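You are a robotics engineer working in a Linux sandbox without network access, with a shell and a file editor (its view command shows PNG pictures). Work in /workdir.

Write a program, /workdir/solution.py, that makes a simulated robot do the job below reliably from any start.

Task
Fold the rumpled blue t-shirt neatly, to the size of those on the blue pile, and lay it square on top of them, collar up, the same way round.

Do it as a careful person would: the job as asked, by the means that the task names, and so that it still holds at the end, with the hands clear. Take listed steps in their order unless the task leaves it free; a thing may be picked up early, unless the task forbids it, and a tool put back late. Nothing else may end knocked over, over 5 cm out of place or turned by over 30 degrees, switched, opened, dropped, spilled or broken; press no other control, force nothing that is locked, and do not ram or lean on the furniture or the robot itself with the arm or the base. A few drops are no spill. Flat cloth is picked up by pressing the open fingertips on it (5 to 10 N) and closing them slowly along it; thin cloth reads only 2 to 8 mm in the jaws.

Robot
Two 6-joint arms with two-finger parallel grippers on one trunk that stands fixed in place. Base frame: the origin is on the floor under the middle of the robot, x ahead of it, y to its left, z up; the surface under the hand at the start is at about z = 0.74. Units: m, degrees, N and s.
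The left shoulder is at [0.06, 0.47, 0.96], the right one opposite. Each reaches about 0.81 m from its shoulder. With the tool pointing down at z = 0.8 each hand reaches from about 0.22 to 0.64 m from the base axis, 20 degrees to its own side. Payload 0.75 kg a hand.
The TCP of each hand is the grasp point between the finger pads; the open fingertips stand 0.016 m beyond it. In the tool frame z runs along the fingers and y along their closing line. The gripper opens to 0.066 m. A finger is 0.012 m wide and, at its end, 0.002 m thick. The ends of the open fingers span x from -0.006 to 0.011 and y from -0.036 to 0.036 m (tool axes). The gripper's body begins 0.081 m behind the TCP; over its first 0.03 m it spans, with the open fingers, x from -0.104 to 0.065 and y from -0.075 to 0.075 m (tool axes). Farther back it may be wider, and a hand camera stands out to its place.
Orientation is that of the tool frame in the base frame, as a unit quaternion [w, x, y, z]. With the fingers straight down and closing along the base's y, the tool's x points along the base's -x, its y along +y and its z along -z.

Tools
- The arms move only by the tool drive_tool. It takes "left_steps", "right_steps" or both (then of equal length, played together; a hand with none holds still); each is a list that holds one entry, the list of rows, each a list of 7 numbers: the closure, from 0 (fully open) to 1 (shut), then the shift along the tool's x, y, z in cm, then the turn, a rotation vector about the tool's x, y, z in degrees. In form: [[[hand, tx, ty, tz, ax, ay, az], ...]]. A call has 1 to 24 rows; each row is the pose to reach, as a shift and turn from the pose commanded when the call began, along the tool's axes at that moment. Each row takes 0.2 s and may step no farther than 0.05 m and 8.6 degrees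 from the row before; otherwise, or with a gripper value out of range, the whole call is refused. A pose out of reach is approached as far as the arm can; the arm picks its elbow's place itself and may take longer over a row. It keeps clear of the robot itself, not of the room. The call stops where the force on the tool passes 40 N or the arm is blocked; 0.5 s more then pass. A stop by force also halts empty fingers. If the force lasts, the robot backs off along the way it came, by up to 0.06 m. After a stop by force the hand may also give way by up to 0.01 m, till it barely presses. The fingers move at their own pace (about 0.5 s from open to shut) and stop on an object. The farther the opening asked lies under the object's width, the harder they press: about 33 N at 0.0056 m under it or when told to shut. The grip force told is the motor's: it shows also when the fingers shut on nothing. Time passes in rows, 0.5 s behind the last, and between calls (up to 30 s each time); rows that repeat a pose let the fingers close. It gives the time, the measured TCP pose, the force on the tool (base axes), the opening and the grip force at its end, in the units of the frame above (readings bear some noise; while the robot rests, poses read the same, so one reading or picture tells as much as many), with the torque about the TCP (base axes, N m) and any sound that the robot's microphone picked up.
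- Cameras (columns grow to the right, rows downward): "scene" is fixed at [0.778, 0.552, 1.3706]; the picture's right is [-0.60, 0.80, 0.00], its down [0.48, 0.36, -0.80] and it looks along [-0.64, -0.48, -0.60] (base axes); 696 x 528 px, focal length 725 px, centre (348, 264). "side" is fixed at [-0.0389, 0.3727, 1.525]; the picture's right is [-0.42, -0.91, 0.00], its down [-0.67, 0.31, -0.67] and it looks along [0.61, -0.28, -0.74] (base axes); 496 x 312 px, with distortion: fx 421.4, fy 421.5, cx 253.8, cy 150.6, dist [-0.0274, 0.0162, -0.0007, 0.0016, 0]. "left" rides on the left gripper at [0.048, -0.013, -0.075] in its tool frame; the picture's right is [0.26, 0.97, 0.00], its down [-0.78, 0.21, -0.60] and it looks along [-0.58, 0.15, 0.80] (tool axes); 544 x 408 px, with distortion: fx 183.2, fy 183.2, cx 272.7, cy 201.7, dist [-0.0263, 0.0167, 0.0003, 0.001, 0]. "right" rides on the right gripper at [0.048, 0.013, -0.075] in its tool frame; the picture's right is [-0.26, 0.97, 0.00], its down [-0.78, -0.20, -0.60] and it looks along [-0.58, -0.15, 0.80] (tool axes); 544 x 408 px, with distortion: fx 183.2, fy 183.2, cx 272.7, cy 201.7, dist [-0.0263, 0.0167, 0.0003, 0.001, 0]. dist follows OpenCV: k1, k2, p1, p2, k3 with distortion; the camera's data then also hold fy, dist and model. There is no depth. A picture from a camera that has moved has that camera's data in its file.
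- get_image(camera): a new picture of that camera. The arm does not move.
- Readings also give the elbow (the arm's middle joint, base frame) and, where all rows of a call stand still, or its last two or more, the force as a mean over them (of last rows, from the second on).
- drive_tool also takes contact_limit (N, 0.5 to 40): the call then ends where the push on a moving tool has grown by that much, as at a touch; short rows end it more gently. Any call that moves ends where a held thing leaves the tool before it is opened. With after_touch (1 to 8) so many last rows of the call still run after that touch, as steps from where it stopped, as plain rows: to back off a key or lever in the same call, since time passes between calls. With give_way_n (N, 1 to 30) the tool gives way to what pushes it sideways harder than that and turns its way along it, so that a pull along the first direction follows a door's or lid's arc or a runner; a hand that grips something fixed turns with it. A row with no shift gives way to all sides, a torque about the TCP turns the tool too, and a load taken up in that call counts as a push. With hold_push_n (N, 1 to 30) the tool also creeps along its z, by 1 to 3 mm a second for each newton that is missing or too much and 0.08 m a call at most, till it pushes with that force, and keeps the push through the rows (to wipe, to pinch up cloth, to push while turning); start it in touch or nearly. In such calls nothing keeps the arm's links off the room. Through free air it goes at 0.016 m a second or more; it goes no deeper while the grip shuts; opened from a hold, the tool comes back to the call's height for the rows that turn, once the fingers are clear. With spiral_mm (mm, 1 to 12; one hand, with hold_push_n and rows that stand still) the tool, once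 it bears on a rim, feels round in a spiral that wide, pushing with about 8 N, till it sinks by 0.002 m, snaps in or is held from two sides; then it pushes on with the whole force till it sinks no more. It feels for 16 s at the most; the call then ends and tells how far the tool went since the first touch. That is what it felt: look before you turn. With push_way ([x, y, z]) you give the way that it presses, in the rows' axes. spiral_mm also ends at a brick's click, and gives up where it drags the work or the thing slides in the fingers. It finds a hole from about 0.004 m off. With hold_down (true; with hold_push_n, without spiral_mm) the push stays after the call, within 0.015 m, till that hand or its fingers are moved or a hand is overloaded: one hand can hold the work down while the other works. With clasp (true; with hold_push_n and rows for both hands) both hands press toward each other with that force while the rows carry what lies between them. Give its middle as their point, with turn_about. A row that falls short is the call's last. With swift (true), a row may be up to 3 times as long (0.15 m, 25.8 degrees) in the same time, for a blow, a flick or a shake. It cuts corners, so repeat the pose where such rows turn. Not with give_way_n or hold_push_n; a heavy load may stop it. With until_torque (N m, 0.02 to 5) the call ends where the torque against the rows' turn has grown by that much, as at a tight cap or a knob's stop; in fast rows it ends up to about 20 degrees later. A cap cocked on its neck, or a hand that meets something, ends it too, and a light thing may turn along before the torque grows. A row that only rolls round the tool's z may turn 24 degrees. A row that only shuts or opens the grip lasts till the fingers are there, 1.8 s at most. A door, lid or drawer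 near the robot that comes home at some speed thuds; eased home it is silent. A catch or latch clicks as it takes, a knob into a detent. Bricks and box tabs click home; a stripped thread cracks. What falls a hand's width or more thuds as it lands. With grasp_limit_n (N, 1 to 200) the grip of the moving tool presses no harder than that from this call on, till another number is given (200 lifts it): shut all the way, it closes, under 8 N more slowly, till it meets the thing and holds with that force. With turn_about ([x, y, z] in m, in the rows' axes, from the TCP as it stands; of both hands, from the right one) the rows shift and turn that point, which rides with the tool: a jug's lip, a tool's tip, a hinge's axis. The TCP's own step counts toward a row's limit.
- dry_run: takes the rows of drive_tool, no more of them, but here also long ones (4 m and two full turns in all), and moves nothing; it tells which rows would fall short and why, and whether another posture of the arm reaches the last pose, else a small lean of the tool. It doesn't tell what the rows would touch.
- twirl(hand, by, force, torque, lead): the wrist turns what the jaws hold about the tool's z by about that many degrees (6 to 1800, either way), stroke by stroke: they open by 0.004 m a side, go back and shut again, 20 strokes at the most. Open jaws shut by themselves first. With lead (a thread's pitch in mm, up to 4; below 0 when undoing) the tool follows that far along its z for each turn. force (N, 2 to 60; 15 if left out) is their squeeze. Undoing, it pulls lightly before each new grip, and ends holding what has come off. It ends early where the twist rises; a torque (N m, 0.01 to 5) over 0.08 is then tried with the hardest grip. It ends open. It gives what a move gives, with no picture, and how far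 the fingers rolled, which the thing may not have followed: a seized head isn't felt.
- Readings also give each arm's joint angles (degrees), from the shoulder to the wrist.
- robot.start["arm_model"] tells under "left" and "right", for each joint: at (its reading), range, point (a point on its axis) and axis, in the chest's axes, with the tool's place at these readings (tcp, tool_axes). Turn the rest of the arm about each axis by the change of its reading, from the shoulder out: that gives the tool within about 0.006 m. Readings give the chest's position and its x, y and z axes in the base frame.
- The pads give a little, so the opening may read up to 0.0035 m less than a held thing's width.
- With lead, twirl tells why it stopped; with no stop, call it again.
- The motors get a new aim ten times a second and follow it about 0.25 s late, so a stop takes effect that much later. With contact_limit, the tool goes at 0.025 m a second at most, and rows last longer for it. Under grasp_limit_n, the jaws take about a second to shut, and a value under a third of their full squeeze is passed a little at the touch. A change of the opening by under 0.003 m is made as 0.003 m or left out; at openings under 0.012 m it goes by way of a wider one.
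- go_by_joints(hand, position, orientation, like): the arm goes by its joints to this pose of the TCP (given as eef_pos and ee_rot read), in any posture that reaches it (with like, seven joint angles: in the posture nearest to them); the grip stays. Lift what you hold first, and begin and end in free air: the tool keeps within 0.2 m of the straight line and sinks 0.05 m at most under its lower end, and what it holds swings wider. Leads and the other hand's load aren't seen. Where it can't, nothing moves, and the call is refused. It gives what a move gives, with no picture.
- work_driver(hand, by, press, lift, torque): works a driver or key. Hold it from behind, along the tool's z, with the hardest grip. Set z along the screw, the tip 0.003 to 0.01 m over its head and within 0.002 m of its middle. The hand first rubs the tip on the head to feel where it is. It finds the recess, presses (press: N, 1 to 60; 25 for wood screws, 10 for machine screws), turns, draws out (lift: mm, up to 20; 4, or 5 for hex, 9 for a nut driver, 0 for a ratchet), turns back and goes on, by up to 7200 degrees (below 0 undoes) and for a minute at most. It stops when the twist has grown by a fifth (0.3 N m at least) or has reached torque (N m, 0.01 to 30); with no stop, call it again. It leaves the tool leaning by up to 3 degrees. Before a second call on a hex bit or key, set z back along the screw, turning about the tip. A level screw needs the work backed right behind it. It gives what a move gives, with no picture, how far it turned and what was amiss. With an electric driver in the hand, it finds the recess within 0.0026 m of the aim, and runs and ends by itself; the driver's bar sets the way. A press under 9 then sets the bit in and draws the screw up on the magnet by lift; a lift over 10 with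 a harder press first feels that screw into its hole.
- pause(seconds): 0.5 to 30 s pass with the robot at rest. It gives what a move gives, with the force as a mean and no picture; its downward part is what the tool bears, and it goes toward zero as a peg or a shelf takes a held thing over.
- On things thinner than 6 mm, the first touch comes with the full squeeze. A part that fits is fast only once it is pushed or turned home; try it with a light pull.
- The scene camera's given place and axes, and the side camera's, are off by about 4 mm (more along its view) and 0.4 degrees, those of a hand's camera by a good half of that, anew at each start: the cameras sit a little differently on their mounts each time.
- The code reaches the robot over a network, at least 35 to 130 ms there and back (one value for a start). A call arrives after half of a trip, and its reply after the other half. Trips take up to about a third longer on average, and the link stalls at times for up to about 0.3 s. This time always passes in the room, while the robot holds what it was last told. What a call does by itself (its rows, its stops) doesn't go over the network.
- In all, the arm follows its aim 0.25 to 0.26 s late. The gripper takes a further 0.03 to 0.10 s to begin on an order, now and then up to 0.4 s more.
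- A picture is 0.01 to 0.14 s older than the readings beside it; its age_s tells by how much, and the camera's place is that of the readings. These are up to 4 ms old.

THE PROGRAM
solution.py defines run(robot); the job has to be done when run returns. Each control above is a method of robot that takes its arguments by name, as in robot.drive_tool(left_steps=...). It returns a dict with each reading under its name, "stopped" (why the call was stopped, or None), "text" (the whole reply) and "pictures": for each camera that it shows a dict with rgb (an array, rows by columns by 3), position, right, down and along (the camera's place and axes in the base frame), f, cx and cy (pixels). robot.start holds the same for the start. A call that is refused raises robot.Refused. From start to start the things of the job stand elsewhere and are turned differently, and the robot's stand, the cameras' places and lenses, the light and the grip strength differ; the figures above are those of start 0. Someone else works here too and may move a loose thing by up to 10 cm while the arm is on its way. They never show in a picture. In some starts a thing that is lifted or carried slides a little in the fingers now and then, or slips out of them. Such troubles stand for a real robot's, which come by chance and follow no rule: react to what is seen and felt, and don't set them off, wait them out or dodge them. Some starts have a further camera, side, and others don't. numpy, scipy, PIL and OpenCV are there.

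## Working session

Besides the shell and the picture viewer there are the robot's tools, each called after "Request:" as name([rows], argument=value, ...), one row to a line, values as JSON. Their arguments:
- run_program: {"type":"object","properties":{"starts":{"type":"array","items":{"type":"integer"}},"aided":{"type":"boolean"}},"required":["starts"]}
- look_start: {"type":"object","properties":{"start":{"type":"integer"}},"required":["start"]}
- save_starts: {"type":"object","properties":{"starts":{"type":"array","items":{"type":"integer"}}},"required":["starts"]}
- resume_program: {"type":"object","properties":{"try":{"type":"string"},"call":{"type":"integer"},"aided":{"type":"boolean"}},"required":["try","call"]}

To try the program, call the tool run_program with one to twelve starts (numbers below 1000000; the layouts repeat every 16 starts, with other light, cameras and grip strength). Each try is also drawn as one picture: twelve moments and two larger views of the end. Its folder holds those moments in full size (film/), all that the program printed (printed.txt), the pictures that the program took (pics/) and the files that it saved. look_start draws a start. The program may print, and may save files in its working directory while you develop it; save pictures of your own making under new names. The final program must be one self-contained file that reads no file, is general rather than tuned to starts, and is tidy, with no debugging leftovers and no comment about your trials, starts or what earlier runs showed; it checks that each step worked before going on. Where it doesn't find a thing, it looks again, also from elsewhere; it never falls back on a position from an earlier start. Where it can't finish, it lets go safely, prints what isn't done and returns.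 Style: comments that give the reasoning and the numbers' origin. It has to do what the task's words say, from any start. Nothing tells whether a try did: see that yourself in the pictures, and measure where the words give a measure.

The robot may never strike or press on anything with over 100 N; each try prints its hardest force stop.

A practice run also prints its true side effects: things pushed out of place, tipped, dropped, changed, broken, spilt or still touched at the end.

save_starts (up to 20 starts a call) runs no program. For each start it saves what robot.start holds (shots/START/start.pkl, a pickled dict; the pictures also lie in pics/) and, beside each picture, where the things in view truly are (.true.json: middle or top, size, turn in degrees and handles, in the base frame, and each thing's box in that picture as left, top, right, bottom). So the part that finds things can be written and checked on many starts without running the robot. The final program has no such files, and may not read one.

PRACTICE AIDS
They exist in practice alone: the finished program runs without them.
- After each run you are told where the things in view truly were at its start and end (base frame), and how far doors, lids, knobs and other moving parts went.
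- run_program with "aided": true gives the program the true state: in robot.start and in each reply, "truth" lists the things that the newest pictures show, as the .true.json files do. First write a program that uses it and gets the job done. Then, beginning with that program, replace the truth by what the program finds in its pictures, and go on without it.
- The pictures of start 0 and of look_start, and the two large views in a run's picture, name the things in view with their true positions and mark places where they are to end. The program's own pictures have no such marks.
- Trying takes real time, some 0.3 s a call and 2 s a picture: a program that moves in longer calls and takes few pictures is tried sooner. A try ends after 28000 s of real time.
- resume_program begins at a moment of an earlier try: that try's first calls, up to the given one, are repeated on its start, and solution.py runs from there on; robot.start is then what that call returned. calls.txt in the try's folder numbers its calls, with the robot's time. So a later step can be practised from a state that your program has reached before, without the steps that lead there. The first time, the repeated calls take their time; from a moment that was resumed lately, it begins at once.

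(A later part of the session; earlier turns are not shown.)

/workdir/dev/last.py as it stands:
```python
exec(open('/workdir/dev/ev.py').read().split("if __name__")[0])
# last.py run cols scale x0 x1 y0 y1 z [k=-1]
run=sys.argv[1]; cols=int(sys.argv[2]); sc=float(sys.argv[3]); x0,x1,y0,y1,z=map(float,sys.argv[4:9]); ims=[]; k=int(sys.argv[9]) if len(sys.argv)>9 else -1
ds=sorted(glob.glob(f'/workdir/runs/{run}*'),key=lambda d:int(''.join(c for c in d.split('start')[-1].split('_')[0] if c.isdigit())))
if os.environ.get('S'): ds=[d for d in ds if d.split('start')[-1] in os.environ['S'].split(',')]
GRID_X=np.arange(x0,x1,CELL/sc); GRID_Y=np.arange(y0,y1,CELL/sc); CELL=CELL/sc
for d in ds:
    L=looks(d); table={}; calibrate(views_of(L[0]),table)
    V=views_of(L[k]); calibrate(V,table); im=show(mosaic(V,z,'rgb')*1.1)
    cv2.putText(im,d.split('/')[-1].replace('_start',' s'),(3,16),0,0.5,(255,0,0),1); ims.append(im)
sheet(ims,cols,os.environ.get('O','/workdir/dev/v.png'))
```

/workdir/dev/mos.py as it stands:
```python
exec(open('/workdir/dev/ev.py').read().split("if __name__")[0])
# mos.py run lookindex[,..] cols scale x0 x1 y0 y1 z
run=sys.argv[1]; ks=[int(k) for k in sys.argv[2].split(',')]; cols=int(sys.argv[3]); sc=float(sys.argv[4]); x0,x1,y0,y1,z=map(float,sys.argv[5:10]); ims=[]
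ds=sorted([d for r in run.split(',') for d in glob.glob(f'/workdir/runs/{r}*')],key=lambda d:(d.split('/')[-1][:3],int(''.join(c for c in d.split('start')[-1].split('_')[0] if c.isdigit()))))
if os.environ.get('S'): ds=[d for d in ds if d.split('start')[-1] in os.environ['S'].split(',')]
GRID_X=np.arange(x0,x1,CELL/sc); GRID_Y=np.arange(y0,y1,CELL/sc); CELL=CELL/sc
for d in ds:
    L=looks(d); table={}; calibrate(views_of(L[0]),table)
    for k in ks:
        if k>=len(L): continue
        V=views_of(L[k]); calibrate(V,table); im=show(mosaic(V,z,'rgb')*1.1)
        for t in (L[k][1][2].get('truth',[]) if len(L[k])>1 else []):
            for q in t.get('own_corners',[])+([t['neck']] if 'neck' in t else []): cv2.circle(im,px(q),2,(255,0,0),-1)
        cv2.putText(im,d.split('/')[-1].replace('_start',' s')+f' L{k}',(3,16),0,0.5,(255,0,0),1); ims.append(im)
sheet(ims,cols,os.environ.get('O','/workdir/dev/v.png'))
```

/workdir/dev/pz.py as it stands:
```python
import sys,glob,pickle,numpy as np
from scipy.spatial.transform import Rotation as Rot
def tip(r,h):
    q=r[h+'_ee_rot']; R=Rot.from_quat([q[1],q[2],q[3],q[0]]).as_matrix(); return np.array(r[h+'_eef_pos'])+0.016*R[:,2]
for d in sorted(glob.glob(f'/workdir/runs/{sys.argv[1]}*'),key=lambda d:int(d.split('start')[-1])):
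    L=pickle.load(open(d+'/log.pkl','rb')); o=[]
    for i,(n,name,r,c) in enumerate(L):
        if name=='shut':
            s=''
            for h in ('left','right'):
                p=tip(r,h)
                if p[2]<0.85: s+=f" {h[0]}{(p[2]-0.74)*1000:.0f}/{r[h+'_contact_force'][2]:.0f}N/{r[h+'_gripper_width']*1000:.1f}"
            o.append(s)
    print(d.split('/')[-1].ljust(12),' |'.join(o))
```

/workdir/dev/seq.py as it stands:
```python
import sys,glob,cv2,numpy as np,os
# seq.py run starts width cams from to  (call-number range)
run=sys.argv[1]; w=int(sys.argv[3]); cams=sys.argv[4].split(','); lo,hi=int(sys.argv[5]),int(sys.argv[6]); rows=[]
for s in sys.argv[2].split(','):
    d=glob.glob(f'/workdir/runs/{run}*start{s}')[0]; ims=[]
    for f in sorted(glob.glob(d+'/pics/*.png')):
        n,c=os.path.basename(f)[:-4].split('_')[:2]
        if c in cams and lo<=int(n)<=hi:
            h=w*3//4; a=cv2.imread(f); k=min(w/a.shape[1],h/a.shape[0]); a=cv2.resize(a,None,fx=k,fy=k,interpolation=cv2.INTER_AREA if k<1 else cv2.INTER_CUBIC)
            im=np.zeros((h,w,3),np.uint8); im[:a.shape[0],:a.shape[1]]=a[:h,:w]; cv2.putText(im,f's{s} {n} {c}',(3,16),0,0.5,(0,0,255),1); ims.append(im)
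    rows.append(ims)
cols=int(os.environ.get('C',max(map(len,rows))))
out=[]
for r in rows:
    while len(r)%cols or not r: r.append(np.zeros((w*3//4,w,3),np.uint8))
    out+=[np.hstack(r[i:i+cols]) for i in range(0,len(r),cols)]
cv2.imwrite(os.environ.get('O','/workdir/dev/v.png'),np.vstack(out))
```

Request:
run_program(starts=[97,106,108,109,100,112], aided=true)

```text
start 97: the program ran to its end; ended at 71 s after 39 calls; force stops 0; side effects: none; picture: runs/013_start97/film.png
truly, at the start (base frame, m): blue t-shirt middle [0.511, 0.127, 0.758], its own corners (two of the hem, then the upper outer ends) [[0.61, 0.444, 0.742], [0.633, 0.422, 0.742], [0.469, -0.108, 0.741], [0.527, -0.109, 0.761]], the middle of its top edge [0.426, 0.099, 0.741], 31% lying open; folded blue t-shirt middle [0.512, -0.341, 0.769], turned -89.0 degrees; folded blue t-shirt middle [0.53, -0.348, 0.749], turned -91.0 degrees
truly, at the end (base frame, m): blue t-shirt middle [0.551, -0.077, 0.767], its own corners (two of the hem, then the upper outer ends) [[0.457, -0.025, 0.743], [0.665, -0.103, 0.743], [0.597, -0.137, 0.808], [0.634, -0.061, 0.741]], the middle of its top edge [0.46, -0.161, 0.752], 17% lying open

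start 106: the program ran to its end; ended at 224 s after 143 calls; force stops 0; side effects: none; picture: runs/013_start106/film.png
truly, at the start (base frame, m): blue t-shirt middle [0.526, 0.106, 0.758], its own corners (two of the hem, then the upper outer ends) [[0.571, 0.436, 0.742], [0.597, 0.417, 0.742], [0.524, -0.133, 0.741], [0.581, -0.124, 0.761]], the middle of its top edge [0.446, 0.064, 0.741], 31% lying open; folded blue t-shirt middle [0.512, -0.341, 0.769], turned -89.0 degrees; folded blue t-shirt middle [0.53, -0.348, 0.749], turned -91.0 degrees
truly, at the end (base frame, m): blue t-shirt middle [0.432, -0.342, 0.799], its own corners (two of the hem, then the upper outer ends) [[0.464, -0.451, 0.787], [0.343, -0.351, 0.789], [0.532, -0.292, 0.812], [0.538, -0.412, 0.78]], the middle of its top edge [0.624, -0.275, 0.781], 23% lying open

start 108: the program ran to its end; ended at 268 s after 171 calls; force stops 0; side effects: none; picture: runs/013_start108/film.png
truly, at the start (base frame, m): blue t-shirt middle [0.527, 0.095, 0.758], its own corners (two of the hem, then the upper outer ends) [[0.636, 0.409, 0.742], [0.658, 0.386, 0.742], [0.478, -0.139, 0.741], [0.536, -0.141, 0.761]], the middle of its top edge [0.441, 0.07, 0.741], 31% lying open; folded blue t-shirt middle [0.512, -0.341, 0.769], turned -89.0 degrees; folded blue t-shirt middle [0.53, -0.348, 0.749], turned -91.0 degrees
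truly, at the end (base frame, m): blue t-shirt middle [0.382, -0.323, 0.795], its own corners (two of the hem, then the upper outer ends) [[0.366, -0.459, 0.779], [0.386, -0.345, 0.8], [0.385, -0.384, 0.843], [0.343, -0.33, 0.749]], the middle of its top edge [0.472, -0.443, 0.804], 19% lying open

start 109: the program ran to its end; ended at 252 s after 158 calls; force stops 0; side effects: none; picture: runs/013_start109/film.png
truly, at the start (base frame, m): blue t-shirt middle [0.513, 0.12, 0.758], its own corners (two of the hem, then the upper outer ends) [[0.514, 0.453, 0.742], [0.542, 0.438, 0.742], [0.542, -0.117, 0.741], [0.598, -0.101, 0.761]], the middle of its top edge [0.44, 0.068, 0.741], 31% lying open; folded blue t-shirt middle [0.512, -0.341, 0.769], turned -89.0 degrees; folded blue t-shirt middle [0.53, -0.348, 0.749], turned -91.0 degrees
truly, at the end (base frame, m): blue t-shirt middle [0.478, -0.327, 0.801], its own corners (two of the hem, then the upper outer ends) [[0.574, -0.369, 0.781], [0.56, -0.322, 0.802], [0.537, -0.315, 0.793], [0.464, -0.364, 0.78]], the middle of its top edge [0.631, -0.237, 0.781], 24% lying open

start 100: the program ran to its end; ended at 277 s after 167 calls; force stops 0; side effects: none; picture: runs/013_start100/film.png
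truly, at the start (base frame, m): blue t-shirt middle [0.484, 0.123, 0.758], its own corners (two of the hem, then the upper outer ends) [[0.448, 0.454, 0.742], [0.477, 0.442, 0.742], [0.54, -0.109, 0.741], [0.593, -0.087, 0.761]], the middle of its top edge [0.417, 0.063, 0.741], 31% lying open; folded blue t-shirt middle [0.462, -0.341, 0.769], turned -89.0 degrees; folded blue t-shirt middle [0.48, -0.348, 0.749], turned -91.0 degrees
truly, at the end (base frame, m): blue t-shirt middle [0.378, -0.34, 0.79], its own corners (two of the hem, then the upper outer ends) [[0.504, -0.31, 0.782], [0.494, -0.349, 0.791], [0.481, -0.303, 0.798], [0.35, -0.403, 0.78]], the middle of its top edge [0.563, -0.284, 0.781], 27% lying open

start 112: the program ran to its end; ended at 65 s after 39 calls; force stops 0; side effects: none; picture: runs/013_start112/film.png
truly, at the start (base frame, m): blue t-shirt middle [0.421, 0.17, 0.758], its own corners (two of the hem, then the upper outer ends) [[0.475, 0.498, 0.742], [0.5, 0.479, 0.742], [0.412, -0.069, 0.741], [0.47, -0.061, 0.761]], the middle of its top edge [0.34, 0.13, 0.741], 31% lying open; folded blue t-shirt middle [0.462, -0.291, 0.769], turned -89.0 degrees; folded blue t-shirt middle [0.48, -0.298, 0.749], turned -91.0 degrees
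truly, at the end (base frame, m): blue t-shirt middle [0.418, 0.421, 0.772], its own corners (two of the hem, then the upper outer ends) [[0.542, 0.415, 0.75], [0.517, 0.318, 0.743], [0.324, 0.411, 0.775], [0.44, 0.468, 0.742]], the middle of its top edge [0.441, 0.54, 0.765], 16% lying open; folded blue t-shirt middle [0.462, -0.291, 0.769], turned -89.0 degrees
```

```bash
cd /workdir; for s in 97 106 108 109 100 112; do echo "== $s"; grep -E "^(layout|shoulder|pack|span|laid)|stopped|hand |row " runs/013_start$s/dbg.txt | cut -c1-220; grep -E "^\[" runs/013_start$s/dbg.txt | tail -1; done; python dev/pz.py 013; python dev/mos.py 013 2,3 4 1.4 0.22 0.72 -0.2 0.58 0.746;  python dev/last.py 013 3 1.8 0.18 0.78 -0.6 0.0 0.785 >/dev/null 2>&1 && cp dev/v.png dev/v2.png; python dev/mos.py 013 2,3 4 1.4 0.22 0.72 -0.2 0.58 0.746
```

```text
== 97
layout 1 {'along': 0.25, 'uL': 0.24, 'uR': 0.285, 'upper': 0.27, 'delta': 0.008, 'gap': 0.045, 'taut': 0.002, 'inside': 0.04, 'force': 6, 'slow': 8, 'lead': 0.03, 'path': 0, 'end': -0.132, 'psi': -68}
shoulder [0.44399657 0.03912259] 27.29957221133284 u 0.24
[26 move t=52.4 real=1120] stopped in row 1 (left hand): the held thing left the tool; the comman
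pack 5.7 [ 0.413 -0.185] [0.393 0.011] width 0.197 length 0.297
[37 look t=71.2 real=1462] 
== 106
layout 10 {'along': 0.25, 'uL': 0.24, 'uR': 0.275, 'upper': 0.27, 'delta': 0.02, 'gap': 0.045, 'taut': 0.007, 'inside': 0.04, 'force': 6, 'slow': 4, 'lead': 0.03, 'path': 1, 'end': -0.132, 'psi': -68}
shoulder [ 0.34822248 -0.0161271 ] 2.0213649403560154 u 0.24
pack 1.4 [ 0.353 -0.053] [0.342 0.423] width 0.476 length 0.302
pack 0.0 [ 0.276 -0.084] [0.276 0.406] width 0.49 length 0.34
pack 0.0 [ 0.276 -0.084] [0.276 0.406] width 0.49 length 0.34
span 0.2759999999999997
laid on [ 0.46448173 -0.30639735] -59.68629573139147
[139 look t=223.9 real=3377] 
== 108
layout 12 {'along': 0.25, 'uL': 0.24, 'uR': 0.285, 'upper': 0.27, 'delta': 0.008, 'gap': 0.03, 'taut': 0.002, 'inside': 0.04, 'force': 6, 'slow': 8, 'lead': 0.03, 'path': 0, 'end': -0.132, 'psi': -68}
shoulder [0.43479441 0.04960524] 26.104854009099324 u 0.24
pack 1.3 [ 0.365 -0.043] [0.355 0.425] width 0.469 length 0.302
pack 1.6 [ 0.373 -0.113] [0.359 0.401] width 0.515 length 0.304
pack 1.6 [ 0.371 -0.104] [0.357 0.401] width 0.505 length 0.303
    r [ 0.644 -0.002  0.894] off [-41. -23. 114.] F[-7. -6.  6.] w0.0603 row 10 (row 10: joint 2 at its end (1 is at the shoulder); short by 0.023 m and 
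    r [ 0.648 -0.     0.905] off [-36. -21. 125.] F[-12. -11.   8.] w0.066 row 1 (row 1: joint 2 at its end (1 is at the shoulder); short by 0.022 m and 0.
    r [0.651 0.002 0.889] off [-34. -19. 143.] F[-6. -6. 10.] w0.066 row 2 (row 2: joint 2 at its end (1 is at the shoulder); short by 0.018 m and 0.
    r [0.652 0.002 0.879] off [-32. -19. 133.] F[-7. -6. 10.] w0.066 row 1 (row 1: joint 2 at its end (1 is at the shoulder); short by 0.026 m and 0.
span 0.35856219807552275
    r [0.668 0.007 0.81 ] off [ -18.  -24. -195.] F[3. 3. 2.] w0.0 row 2 (row 2: joint 2 at its end (1 is at the shoulder); short by 0.007 m and 2.
    r [0.675 0.022 0.89 ] off [ -11.   -9. -115.] F[  2.  13. -11.] w0.0 row 5 (row 5: the arm is stretched; short by 0.017 m and 4.0 degrees)
    r [0.675 0.023 0.891] off [ 100.  142. -404.] F[  2.  14. -11.] w0.0 row 1 (row 1: the arm is stretched; short by 0.027 m and 4.0 degrees)
    l [ 0.294 -0.21   1.346] off [-11.  23.  26.] F[ 1.  8. -4.] w0.0015 row 18 (row 18: the arm is stretched; short by 0.017 m and 4.0 degrees)
    l [ 0.297 -0.218  1.331] off [-8. 15. 11.] F[-0. -1. -0.] w0.0015 row 1 (row 1: the arm is stretched; short by 0.032 m and 1.0 degrees)
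    l [ 0.308 -0.231  1.288] off [-227. -125.  271.] F[ -8. -22.  -2.] w0.0015 row 2 (row 2: the arm is stretched; short by 0.013 m and 1.0 degrees)
[126 move* t=209.9 real=2868] stopped in row 7 (left hand): the held thing left the tool; the comman
laid on [ 0.45990433 -0.31144259] -61.01019610456194
[167 look t=267.9 real=3385] 
== 109
layout 13 {'along': 0.25, 'uL': 0.24, 'uR': 0.275, 'upper': 0.27, 'delta': 0.008, 'gap': 0.045, 'taut': 0.007, 'inside': 0.04, 'force': 6, 'slow': 4, 'lead': 0.045, 'path': 1, 'end': -0.132, 'psi': -68}
shoulder [ 0.3895158  -0.01835917] 5.079607860014571 u 0.24
pack 0.0 [ 0.368 -0.062] [0.368 0.436] width 0.498 length 0.29
pack 0.6 [ 0.29  -0.074] [0.285 0.422] width 0.496 length 0.367
pack 0.3 [ 0.289 -0.074] [0.286 0.422] width 0.496 length 0.368
span 0.24856921131320261
laid on [ 0.46242721 -0.29925263] -60.00555974549806
[154 look t=252.1 real=3368] 
== 100
layout 4 {'along': 0.25, 'uL': 0.24, 'uR': 0.285, 'upper': 0.27, 'delta': 0.02, 'gap': 0.045, 'taut': 0.002, 'inside': 0.04, 'force': 6, 'slow': 8, 'lead': 0.045, 'path': 0, 'end': -0.132, 'psi': -68}
shoulder [ 0.334 -0.006] 0.0 u 0.24
pack -0.7 [ 0.306 -0.066] [0.312 0.427] width 0.492 length 0.284
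[43 shut t=76.4 real=1446] stopped in row 6 (left hand): the held thing left the tool; the comman
pack 0.6 [ 0.246 -0.099] [0.24  0.408] width 0.506 length 0.348
pack 0.7 [ 0.246 -0.099] [0.24  0.409] width 0.508 length 0.349
    l [0.258 0.017 0.75 ] off [11. -0.  2.] F[0. 1. 4.] w0.0449 row 2 (row 2: the arm would meet the robot's body; short by 0.003 m and 0.0 degr
    l [0.257 0.017 0.749] off [11. -0.  2.] F[1. 0. 3.] w0.0449 row 1 (row 1: the arm would meet the robot's body; short by 0.011 m and 2.0 degr
    l [0.257 0.017 0.748] off [-0.  0. -1.] F[-0.  1.  4.] w0.0449 row 1 (row 1: the arm would meet the robot's body; short by 0.0 m and 0.0 degree
span 0.2683084199332316
laid on [ 0.45519058 -0.29164388] -65.10977468115476
[163 look t=276.7 real=3504] 
== 112
layout 0 {'along': 0.25, 'uL': 0.24, 'uR': 0.275, 'upper': 0.27, 'delta': 0.008, 'gap': 0.03, 'taut': 0.007, 'inside': 0.04, 'force': 6, 'slow': 4, 'lead': 0.045, 'path': 1, 'end': -0.132, 'psi': -68}
[12 move t=20.8 real=529] stopped in row 19 (right hand): the held thing left the tool; the comm
shoulder [0.27153606 0.46390626] -1.5801724728000144 u 0.22999999999999998
pack 0.0 [0.318 0.288] [0.318 0.562] width 0.274 length 0.268
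[37 look t=65.1 real=1412] 
013_start97   l2/10N/6.2 r3/10N/5.0 | l0/9N/3.4
013_start100  l3/11N/7.8 r0/9N/6.4 | l3/10N/3.2 | l3/4N/21.2 r2/4N/22.9 | r3/10N/8.1 | l8/4N/44.9 r3/9N/8.1
013_start106  l3/10N/6.4 r4/10N/6.4 | l3/9N/2.1 | l3/12N/6.9 r6/10N/7.1 | r12/11N/3.0 | l5/10N/3.7 r12/9N/3.0
013_start108  l1/10N/8.1 r3/9N/3.5 | l-0/9N/3.3 | l4/9N/2.2 r4/10N/7.0 | | l1/11N/1.8
013_start109  l3/10N/7.3 r1/10N/6.2 | l3/10N/5.7 | l3/11N/3.5 r4/9N/4.6 | r11/11N/5.9 | l4/8N/2.2 r11/10N/5.9
013_start112  l3/11N/8.9 r3/10N/5.6 | l3/14N/3.6
```

View /workdir/dev/v.png

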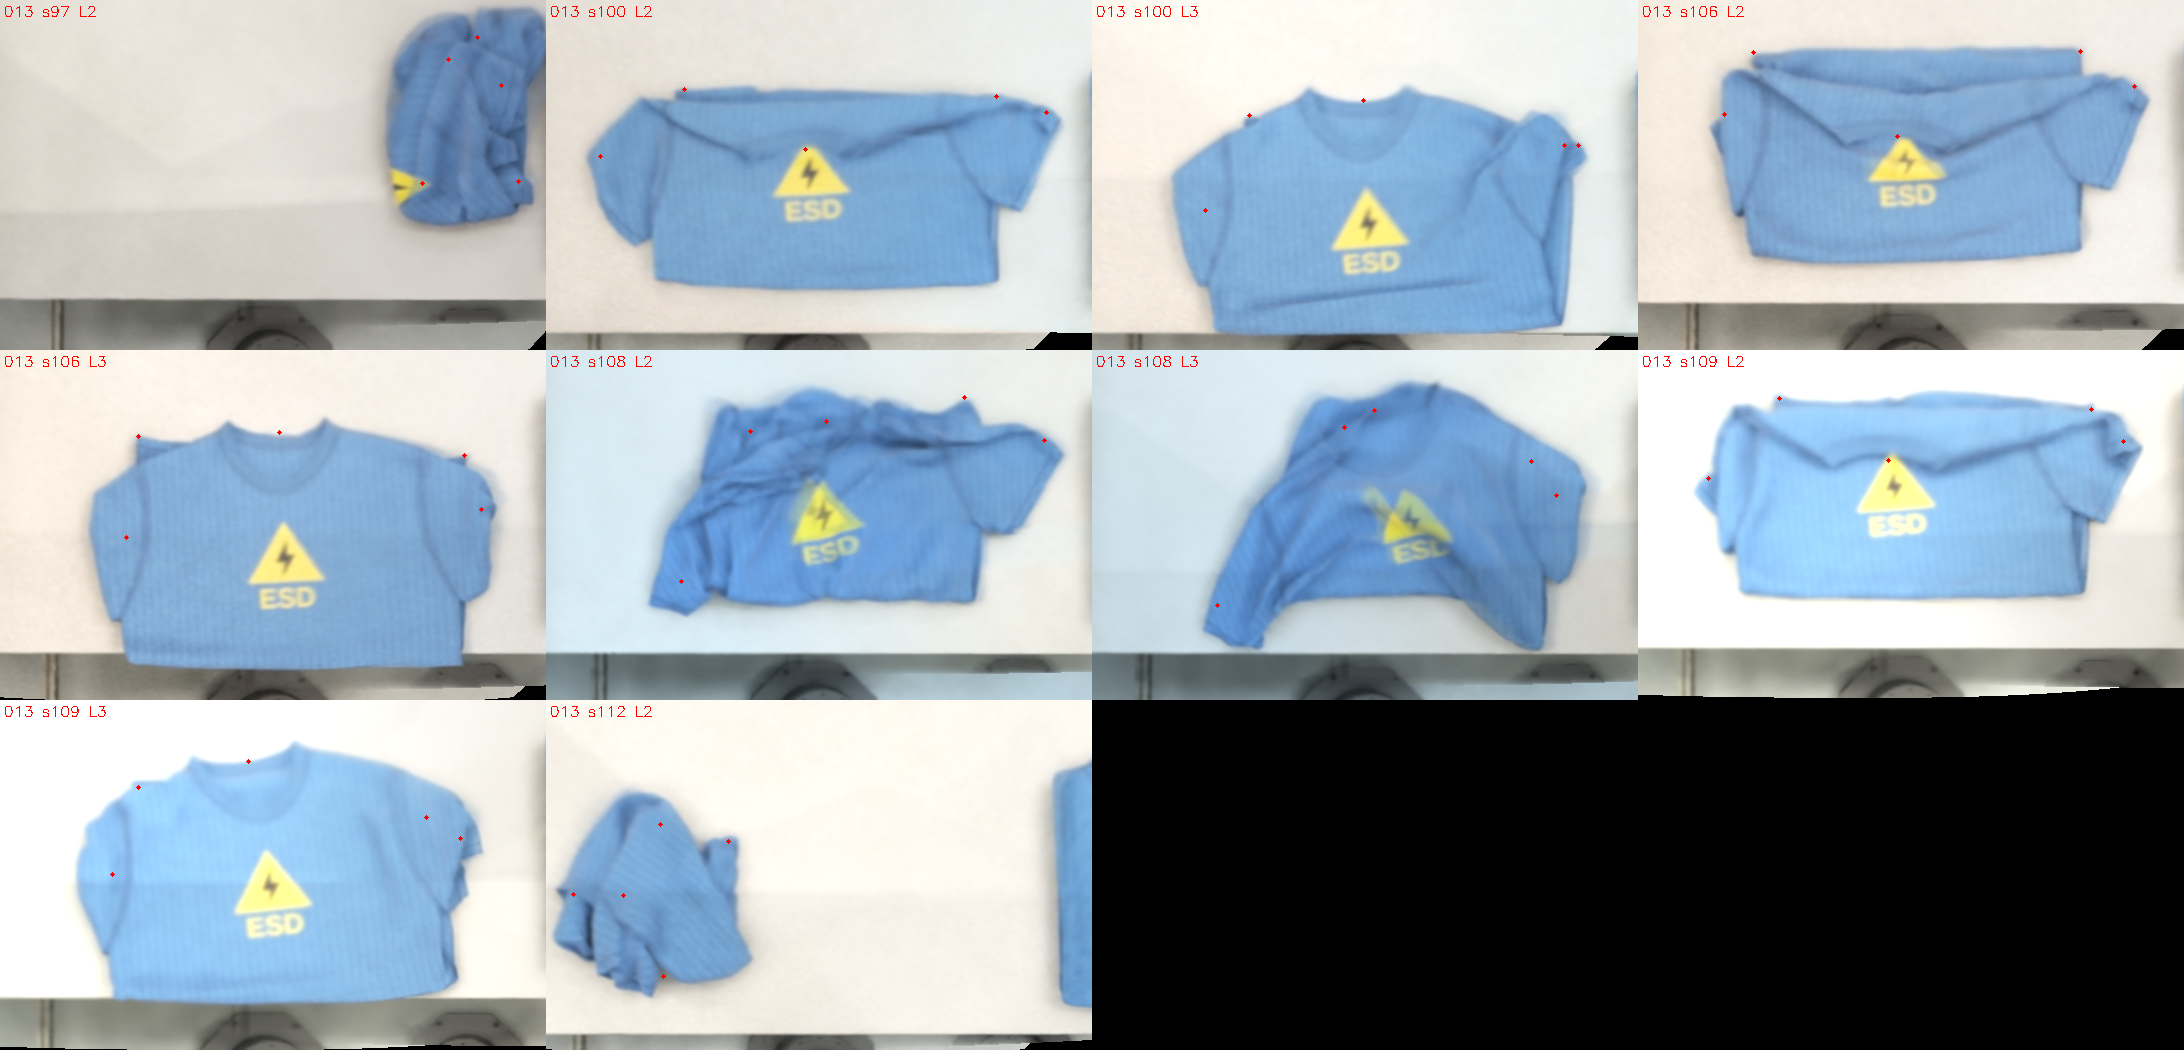

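View /workdir/dev/v2.png

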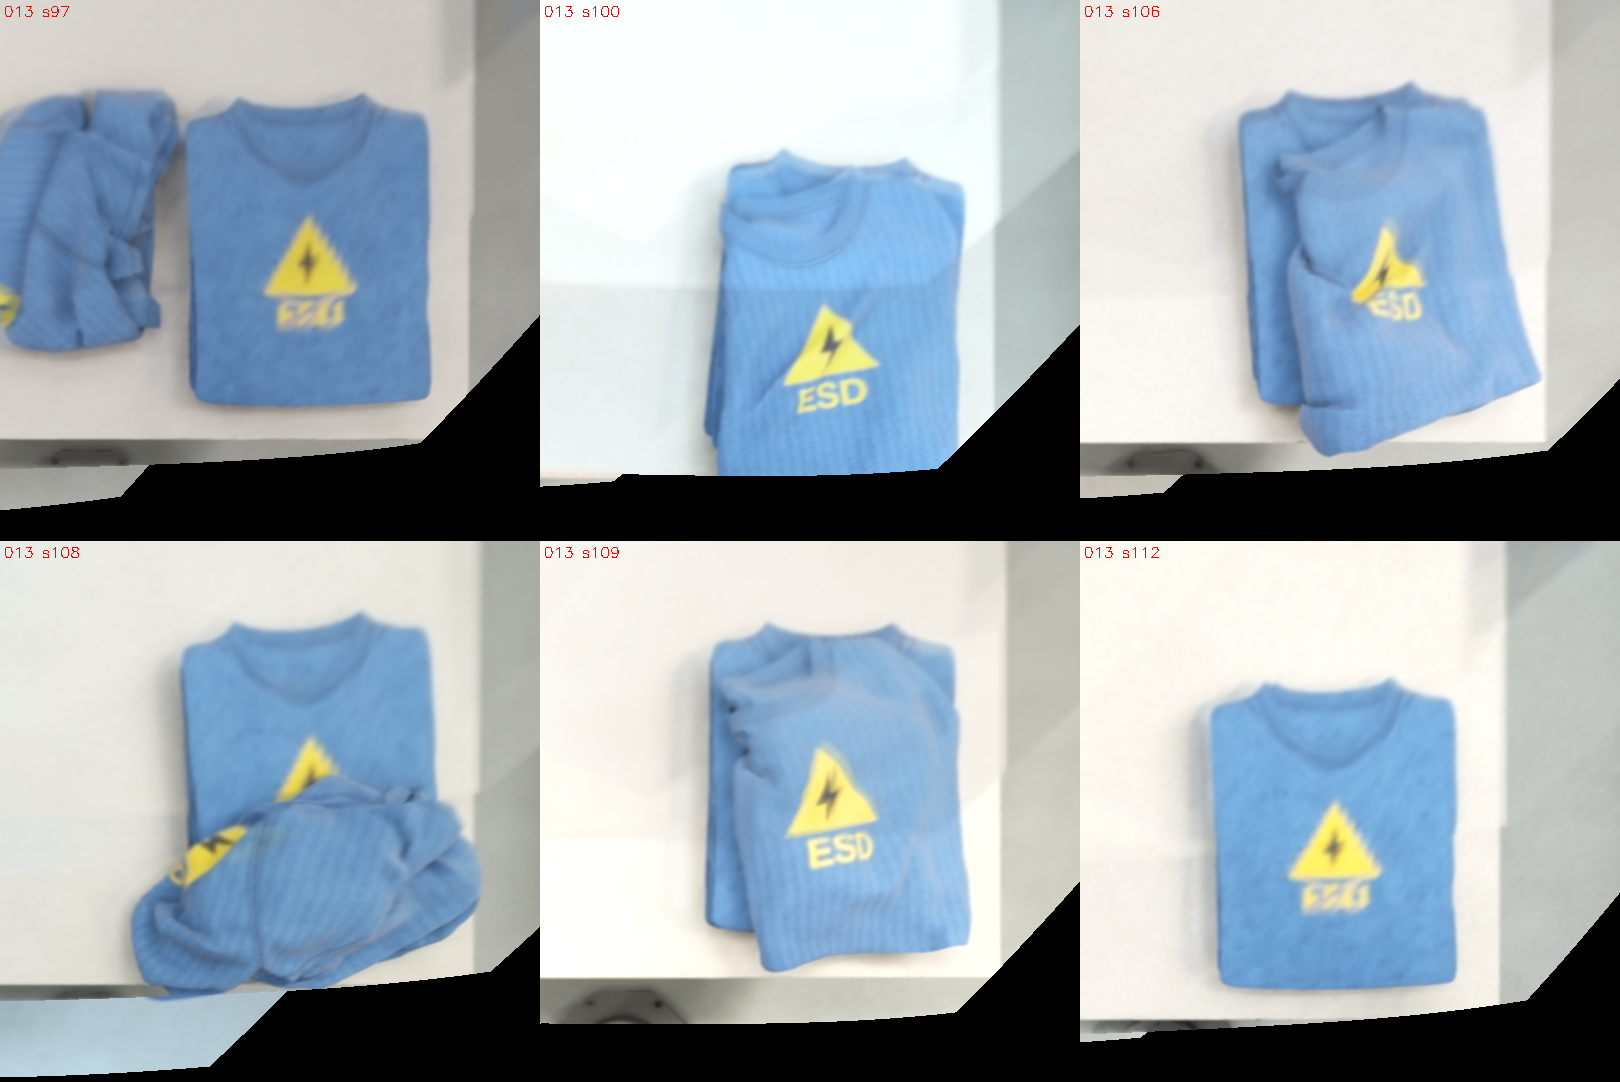

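```bash
cd /workdir; which gcc cc g++ clang tcc; python -c "import numba" ; python -c "import mujoco"; for s in 106 109 100; do awk '/^span/{f=1} f' runs/013_start$s/dbg.txt | cut -c1-170 | head -28; ls runs/013_start$s/pics | grep png | tail -42 | head -24 | tr '\n' ' '; done
```

```text
span 0.2759999999999997
[94 move t=162.9 real=2650] 
    l [0.282 0.04  1.027] off [-0.  6.  2.] F[-5. 16. -9.] w0.0035 
    r [0.547 0.036 0.974] off [-11.   2. -31.] F[-4. -2. -6.] w0.0028 
   pic 98 ('scene', 'side', 'left', 'right') [[0.527, 0.22, 0.755], [0.285, -0.032, 0.739], [0.442, -0.005, 0.809], [0.396, 0.337, 0.741]] [0.556, 0.055, 0.818] 0.27 1.04
[99 move t=166.5 real=2733] 
    l [0.299 0.031 1.301] off [ -2.  -8. -14.] F[ 5. -9.  7.] w0.0035 
    r [ 0.536 -0.095  1.275] off [ -3.   4. -20.] F[-4. -1. -7.] w0.0028 
[100 move t=170.1 real=2818] 
    l [ 0.296 -0.216  1.31 ] off [ -2.  -0. -10.] F[ 4. 10.  4.] w0.0035 
    r [ 0.428 -0.455  1.295] off [-9. -1. -5.] F[-10.   2. -16.] w0.0028 
   pic 104 ('scene', 'side', 'left', 'right') [[0.304, -0.313, 0.854], [0.283, -0.275, 1.006], [0.335, -0.404, 1.132], [0.382, -0.317, 0.822]] [0.452, -0.476, 1.141] 0.1 
[105 move t=176.3 real=2988] 
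    l [ 0.516 -0.081  1.019] off [-9.  2.  2.] F[-13.  16.  -5.] w0.0032 
    r [ 0.654 -0.32   0.992] off [-11.   2.  -5.] F[-20.  -3.  -6.] w0.0028 
   pic 109 ('scene', 'side', 'left', 'right') [[0.341, -0.308, 0.804], [0.395, -0.167, 0.805], [0.563, -0.278, 0.834], [0.404, -0.36, 0.783]] [0.661, -0.329, 0.837] 0.23 
[110 move t=180.8 real=3103] 
    l [ 0.275 -0.224  0.808] off [2. 7. 4.] F[0. 5. 4.] w0.0032 
    r [ 0.424 -0.453  0.796] off [-5.  5. -7.] F[ 7.  0. -2.] w0.0028 
   pic 113 ('left', 'right', 'side') [[0.333, -0.31, 0.79], [0.375, -0.16, 0.791], [0.509, -0.307, 0.812], [0.403, -0.36, 0.78]] [0.563, -0.381, 0.781] 0.24 0.859 {}
[114 release t=183.1 real=3139] 
    l [ 0.254 -0.233  0.888] off [ -2.   7. -37.] F[ 1.  1. -6.] w0.0301 
    r [ 0.403 -0.467  0.908] off [-10.   2. -15.] F[-1.  1. -7.] w0.0297 
[115 move t=186.6 real=3145] 
    l [0.374 0.051 1.002] off [ -6.   1. -18.] F[-0. -1. -6.] w0.0 
    r [ 0.411 -0.304  1.017] off [-9. -4. -3.] F[-9. -5. -6.] w0.0 
laid on [ 0.46448173 -0.30639735] -59.68629573139147
[116 look t=188.8 real=3149] 
070_left.png 071_right.png 078_right.png 080_right.png 087_right.png 089_right.png 096_right.png 098_right.png 100_left.png 101_right.png 103_left.png 104_right.png 108_right.png 110_right.png 114_left.png 117_scene.png 118_side.png 119_left.png 120_right.png 125_scene.png 126_side.png 127_left.png 128_right.png 130_scene.png span 0.24856921131320261
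[102 move t=180.2 real=2672] 
    l [0.285 0.049 1.027] off [-9.  2.  2.] F[-5. 12. -8.] w0.0022 
    r [0.533 0.047 0.972] off [ -9.  -2. -33.] F[-2. -1. -7.] w0.0038 
   pic 106 ('scene', 'side', 'left', 'right') [[0.528, 0.24, 0.742], [0.5, 0.056, 0.856], [0.492, 0.013, 0.83], [0.394, 0.349, 0.742]] [0.585, 0.099, 0.782] 0.29 1.038 {}
[107 move t=183.6 real=2752] 
    l [0.303 0.024 1.306] off [-9. -8. -9.] F[  8. -16.  17.] w0.0019 
    r [ 0.524 -0.087  1.268] off [ -4.   5. -27.] F[-1. -1. -8.] w0.0038 
[108 move t=187.1 real=2829] 
    l [ 0.292 -0.191  1.321] off [-11.  -2.   1.] F[ -4.  20. -10.] w0.0019 
    r [ 0.424 -0.407  1.285] off [ -3.  -3. -15.] F[ -3.   1. -10.] w0.0038 
   pic 112 ('scene', 'side', 'left', 'right') [[0.362, -0.422, 0.932], [0.382, -0.398, 1.174], [0.354, -0.403, 1.153], [0.392, -0.239, 0.813]] [0.473, -0.433, 1.09] 0.11 
[113 move t=192.7 real=2942] 
    l [ 0.502 -0.065  1.04 ] off [-15.  -1.   8.] F[-15.  17.  -7.] w0.0019 
    r [ 0.631 -0.282  1.005] off [-10.  -2.  -7.] F[-18.  -6.  -5.] w0.0035 
   pic 117 ('scene', 'side', 'left', 'right') [[0.46, -0.37, 0.79], [0.58, -0.28, 0.899], [0.552, -0.282, 0.878], [0.403, -0.272, 0.78]] [0.654, -0.308, 0.805] 0.19 1.052
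[118 move t=196.9 real=3069] 
    l [ 0.258 -0.205  0.808] off [-7.  5.  4.] F[-5. 21.  2.] w0.0019 
    r [ 0.402 -0.411  0.799] off [-4.  4. -4.] F[ 5.  2. -0.] w0.0035 
   pic 121 ('left', 'right', 'side') [[0.452, -0.371, 0.781], [0.485, -0.338, 0.803], [0.481, -0.313, 0.794], [0.403, -0.272, 0.78]] [0.594, -0.354, 0.781] 0.24 0.854 {}
[122 release t=199.5 real=3108] 
    l [ 0.238 -0.217  0.898] off [ -9.   4. -27.] F[  4. -13.  -4.] w0.03 
    r [ 0.375 -0.423  0.908] off [-13.   2. -15.] F[ 0.  1. -8.] w0.0297 
[123 move t=203.3 real=3114] 
    l [0.367 0.048 1.005] off [-13.  -2. -15.] F[-2.  1. -7.] w0.0 
    r [ 0.411 -0.302  1.017] off [-9. -2. -3.] F[-10.  -6.  -5.] w0.0 
laid on [ 0.46242721 -0.29925263] -60.00555974549806
[124 look t=205.6 real=3120] 
087_right.png 089_right.png 095_right.png 097_right.png 104_right.png 106_right.png 108_left.png 109_right.png 111_left.png 112_right.png 116_right.png 118_right.png 122_left.png 125_scene.png 126_side.png 127_left.png 128_right.png 132_scene.png 133_side.png 134_left.png 135_right.png 137_scene.png 138_side.png 139_left.png span 0.2683084199332316
[110 move t=199.0 real=2784] 
    l [0.239 0.033 1.024] off [-10.   5.  -1.] F[-1.  9. -6.] w0.0032 
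    r [0.511 0.034 0.971] off [ -7.   3. -34.] F[ 0.  1. -5.] w0.0075 
   pic 114 ('scene', 'side', 'left', 'right') [[0.508, 0.172, 0.742], [0.47, 0.03, 0.865], [0.449, -0.016, 0.824], [0.396, 0.344, 0.743]] [0.54, 0.054, 0.819] 0.28 1.045 
[115 move t=202.9 real=2874] 
    l [0.284 0.033 1.31 ] off [-20.  -4.  -5.] F[  7. -13.  13.] w0.0032 
    r [ 0.531 -0.097  1.267] off [ -5.  -0. -28.] F[-2.  2. -7.] w0.0075 
[116 move t=206.3 real=2954] 
    l [ 0.286 -0.173  1.322] off [-24.   3.   2.] F[ -4.  17. -12.] w0.0032 
    r [ 0.416 -0.425  1.274] off [ -7.  -6. -26.] F[-0.  4. -8.] w0.0072 
   pic 120 ('scene', 'side', 'left', 'right') [[0.416, -0.397, 0.956], [0.392, -0.398, 1.171], [0.334, -0.383, 1.128], [0.362, -0.258, 0.818]] [0.437, -0.448, 1.121] 0.09
[121 move t=212.5 real=3090] 
    l [ 0.518 -0.071  1.048] off [-17.   1.  16.] F[-15.  17.  -7.] w0.0032 
    r [ 0.639 -0.315  1.002] off [ -9.   0. -10.] F[-18.  -4.  -5.] w0.0072 
   pic 125 ('scene', 'side', 'left', 'right') [[0.53, -0.326, 0.781], [0.622, -0.288, 0.898], [0.568, -0.284, 0.851], [0.362, -0.253, 0.781]] [0.661, -0.331, 0.842] 0.19 
[126 move t=217.1 real=3174] 
    l [ 0.267 -0.19   0.814] off [-3.  5.  9.] F[-6. 22.  2.] w0.0032 
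    r [ 0.407 -0.416  0.788] off [  6.  13. -14.] F[10.  4.  2.] w0.0087 
   pic 129 ('left', 'right', 'side') [[0.514, -0.343, 0.781], [0.471, -0.356, 0.788], [0.507, -0.324, 0.799], [0.359, -0.251, 0.78]] [0.56, -0.385, 0.781] 0.27 0.829 {}
[130 release t=220.4 real=3247] 
    l [ 0.243 -0.197  0.9  ] off [ -9.   6. -25.] F[ 0.  2. -6.] w0.0293 
    r [ 0.376 -0.432  0.896] off [ -7.   5. -27.] F[ 1.  0. -8.] w0.0296 
[131 move t=224.6 real=3255] 
    l [0.366 0.05  1.014] off [-14.   0.  -6.] F[ 3. -5. -2.] w0.0 
    r [ 0.414 -0.302  1.007] off [ -6.  -2. -13.] F[-10.  -4.  -5.] w0.0 
laid on [ 0.45519058 -0.29164388] -65.10977468115476
[132 look t=226.9 real=3260] 
096_right.png 098_right.png 104_right.png 107_right.png 113_right.png 115_right.png 117_left.png 118_right.png 120_left.png 121_right.png 125_right.png 128_right.png 132_left.png 135_scene.png 136_side.png 137_left.png 138_right.png 142_scene.png 143_side.png 144_left.png 145_right.png 147_scene.png 148_side.png 149_left.png which: no gcc in (/usr/local/sbin:/usr/local/bin:/usr/sbin:/usr/bin:/sbin:/bin)
which: no cc in (/usr/local/sbin:/usr/local/bin:/usr/sbin:/usr/bin:/sbin:/bin)
which: no g++ in (/usr/local/sbin:/usr/local/bin:/usr/sbin:/usr/bin:/sbin:/bin)
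which: no clang in (/usr/local/sbin:/usr/local/bin:/usr/sbin:/usr/bin:/sbin:/bin)
which: no tcc in (/usr/local/sbin:/usr/local/bin:/usr/sbin:/usr/bin:/sbin:/bin)
Traceback (most recent call last):
  File "<string>", line 1, in <module>
    import numba
ModuleNotFoundError: No module named 'numba'
```

```bash
cd /workdir; C=4 python dev/seq.py 013 109 520 scene,side,left,right 125 146; ls runs/013_start109/film
```

```text
00_0s.png
01_24s.png
02_44s.png
03_57s.png
04_81s.png
05_92s.png
06_119s.png
07_145s.png
08_174s.png
09_193s.png
10_220s.png
11_252s.png
```

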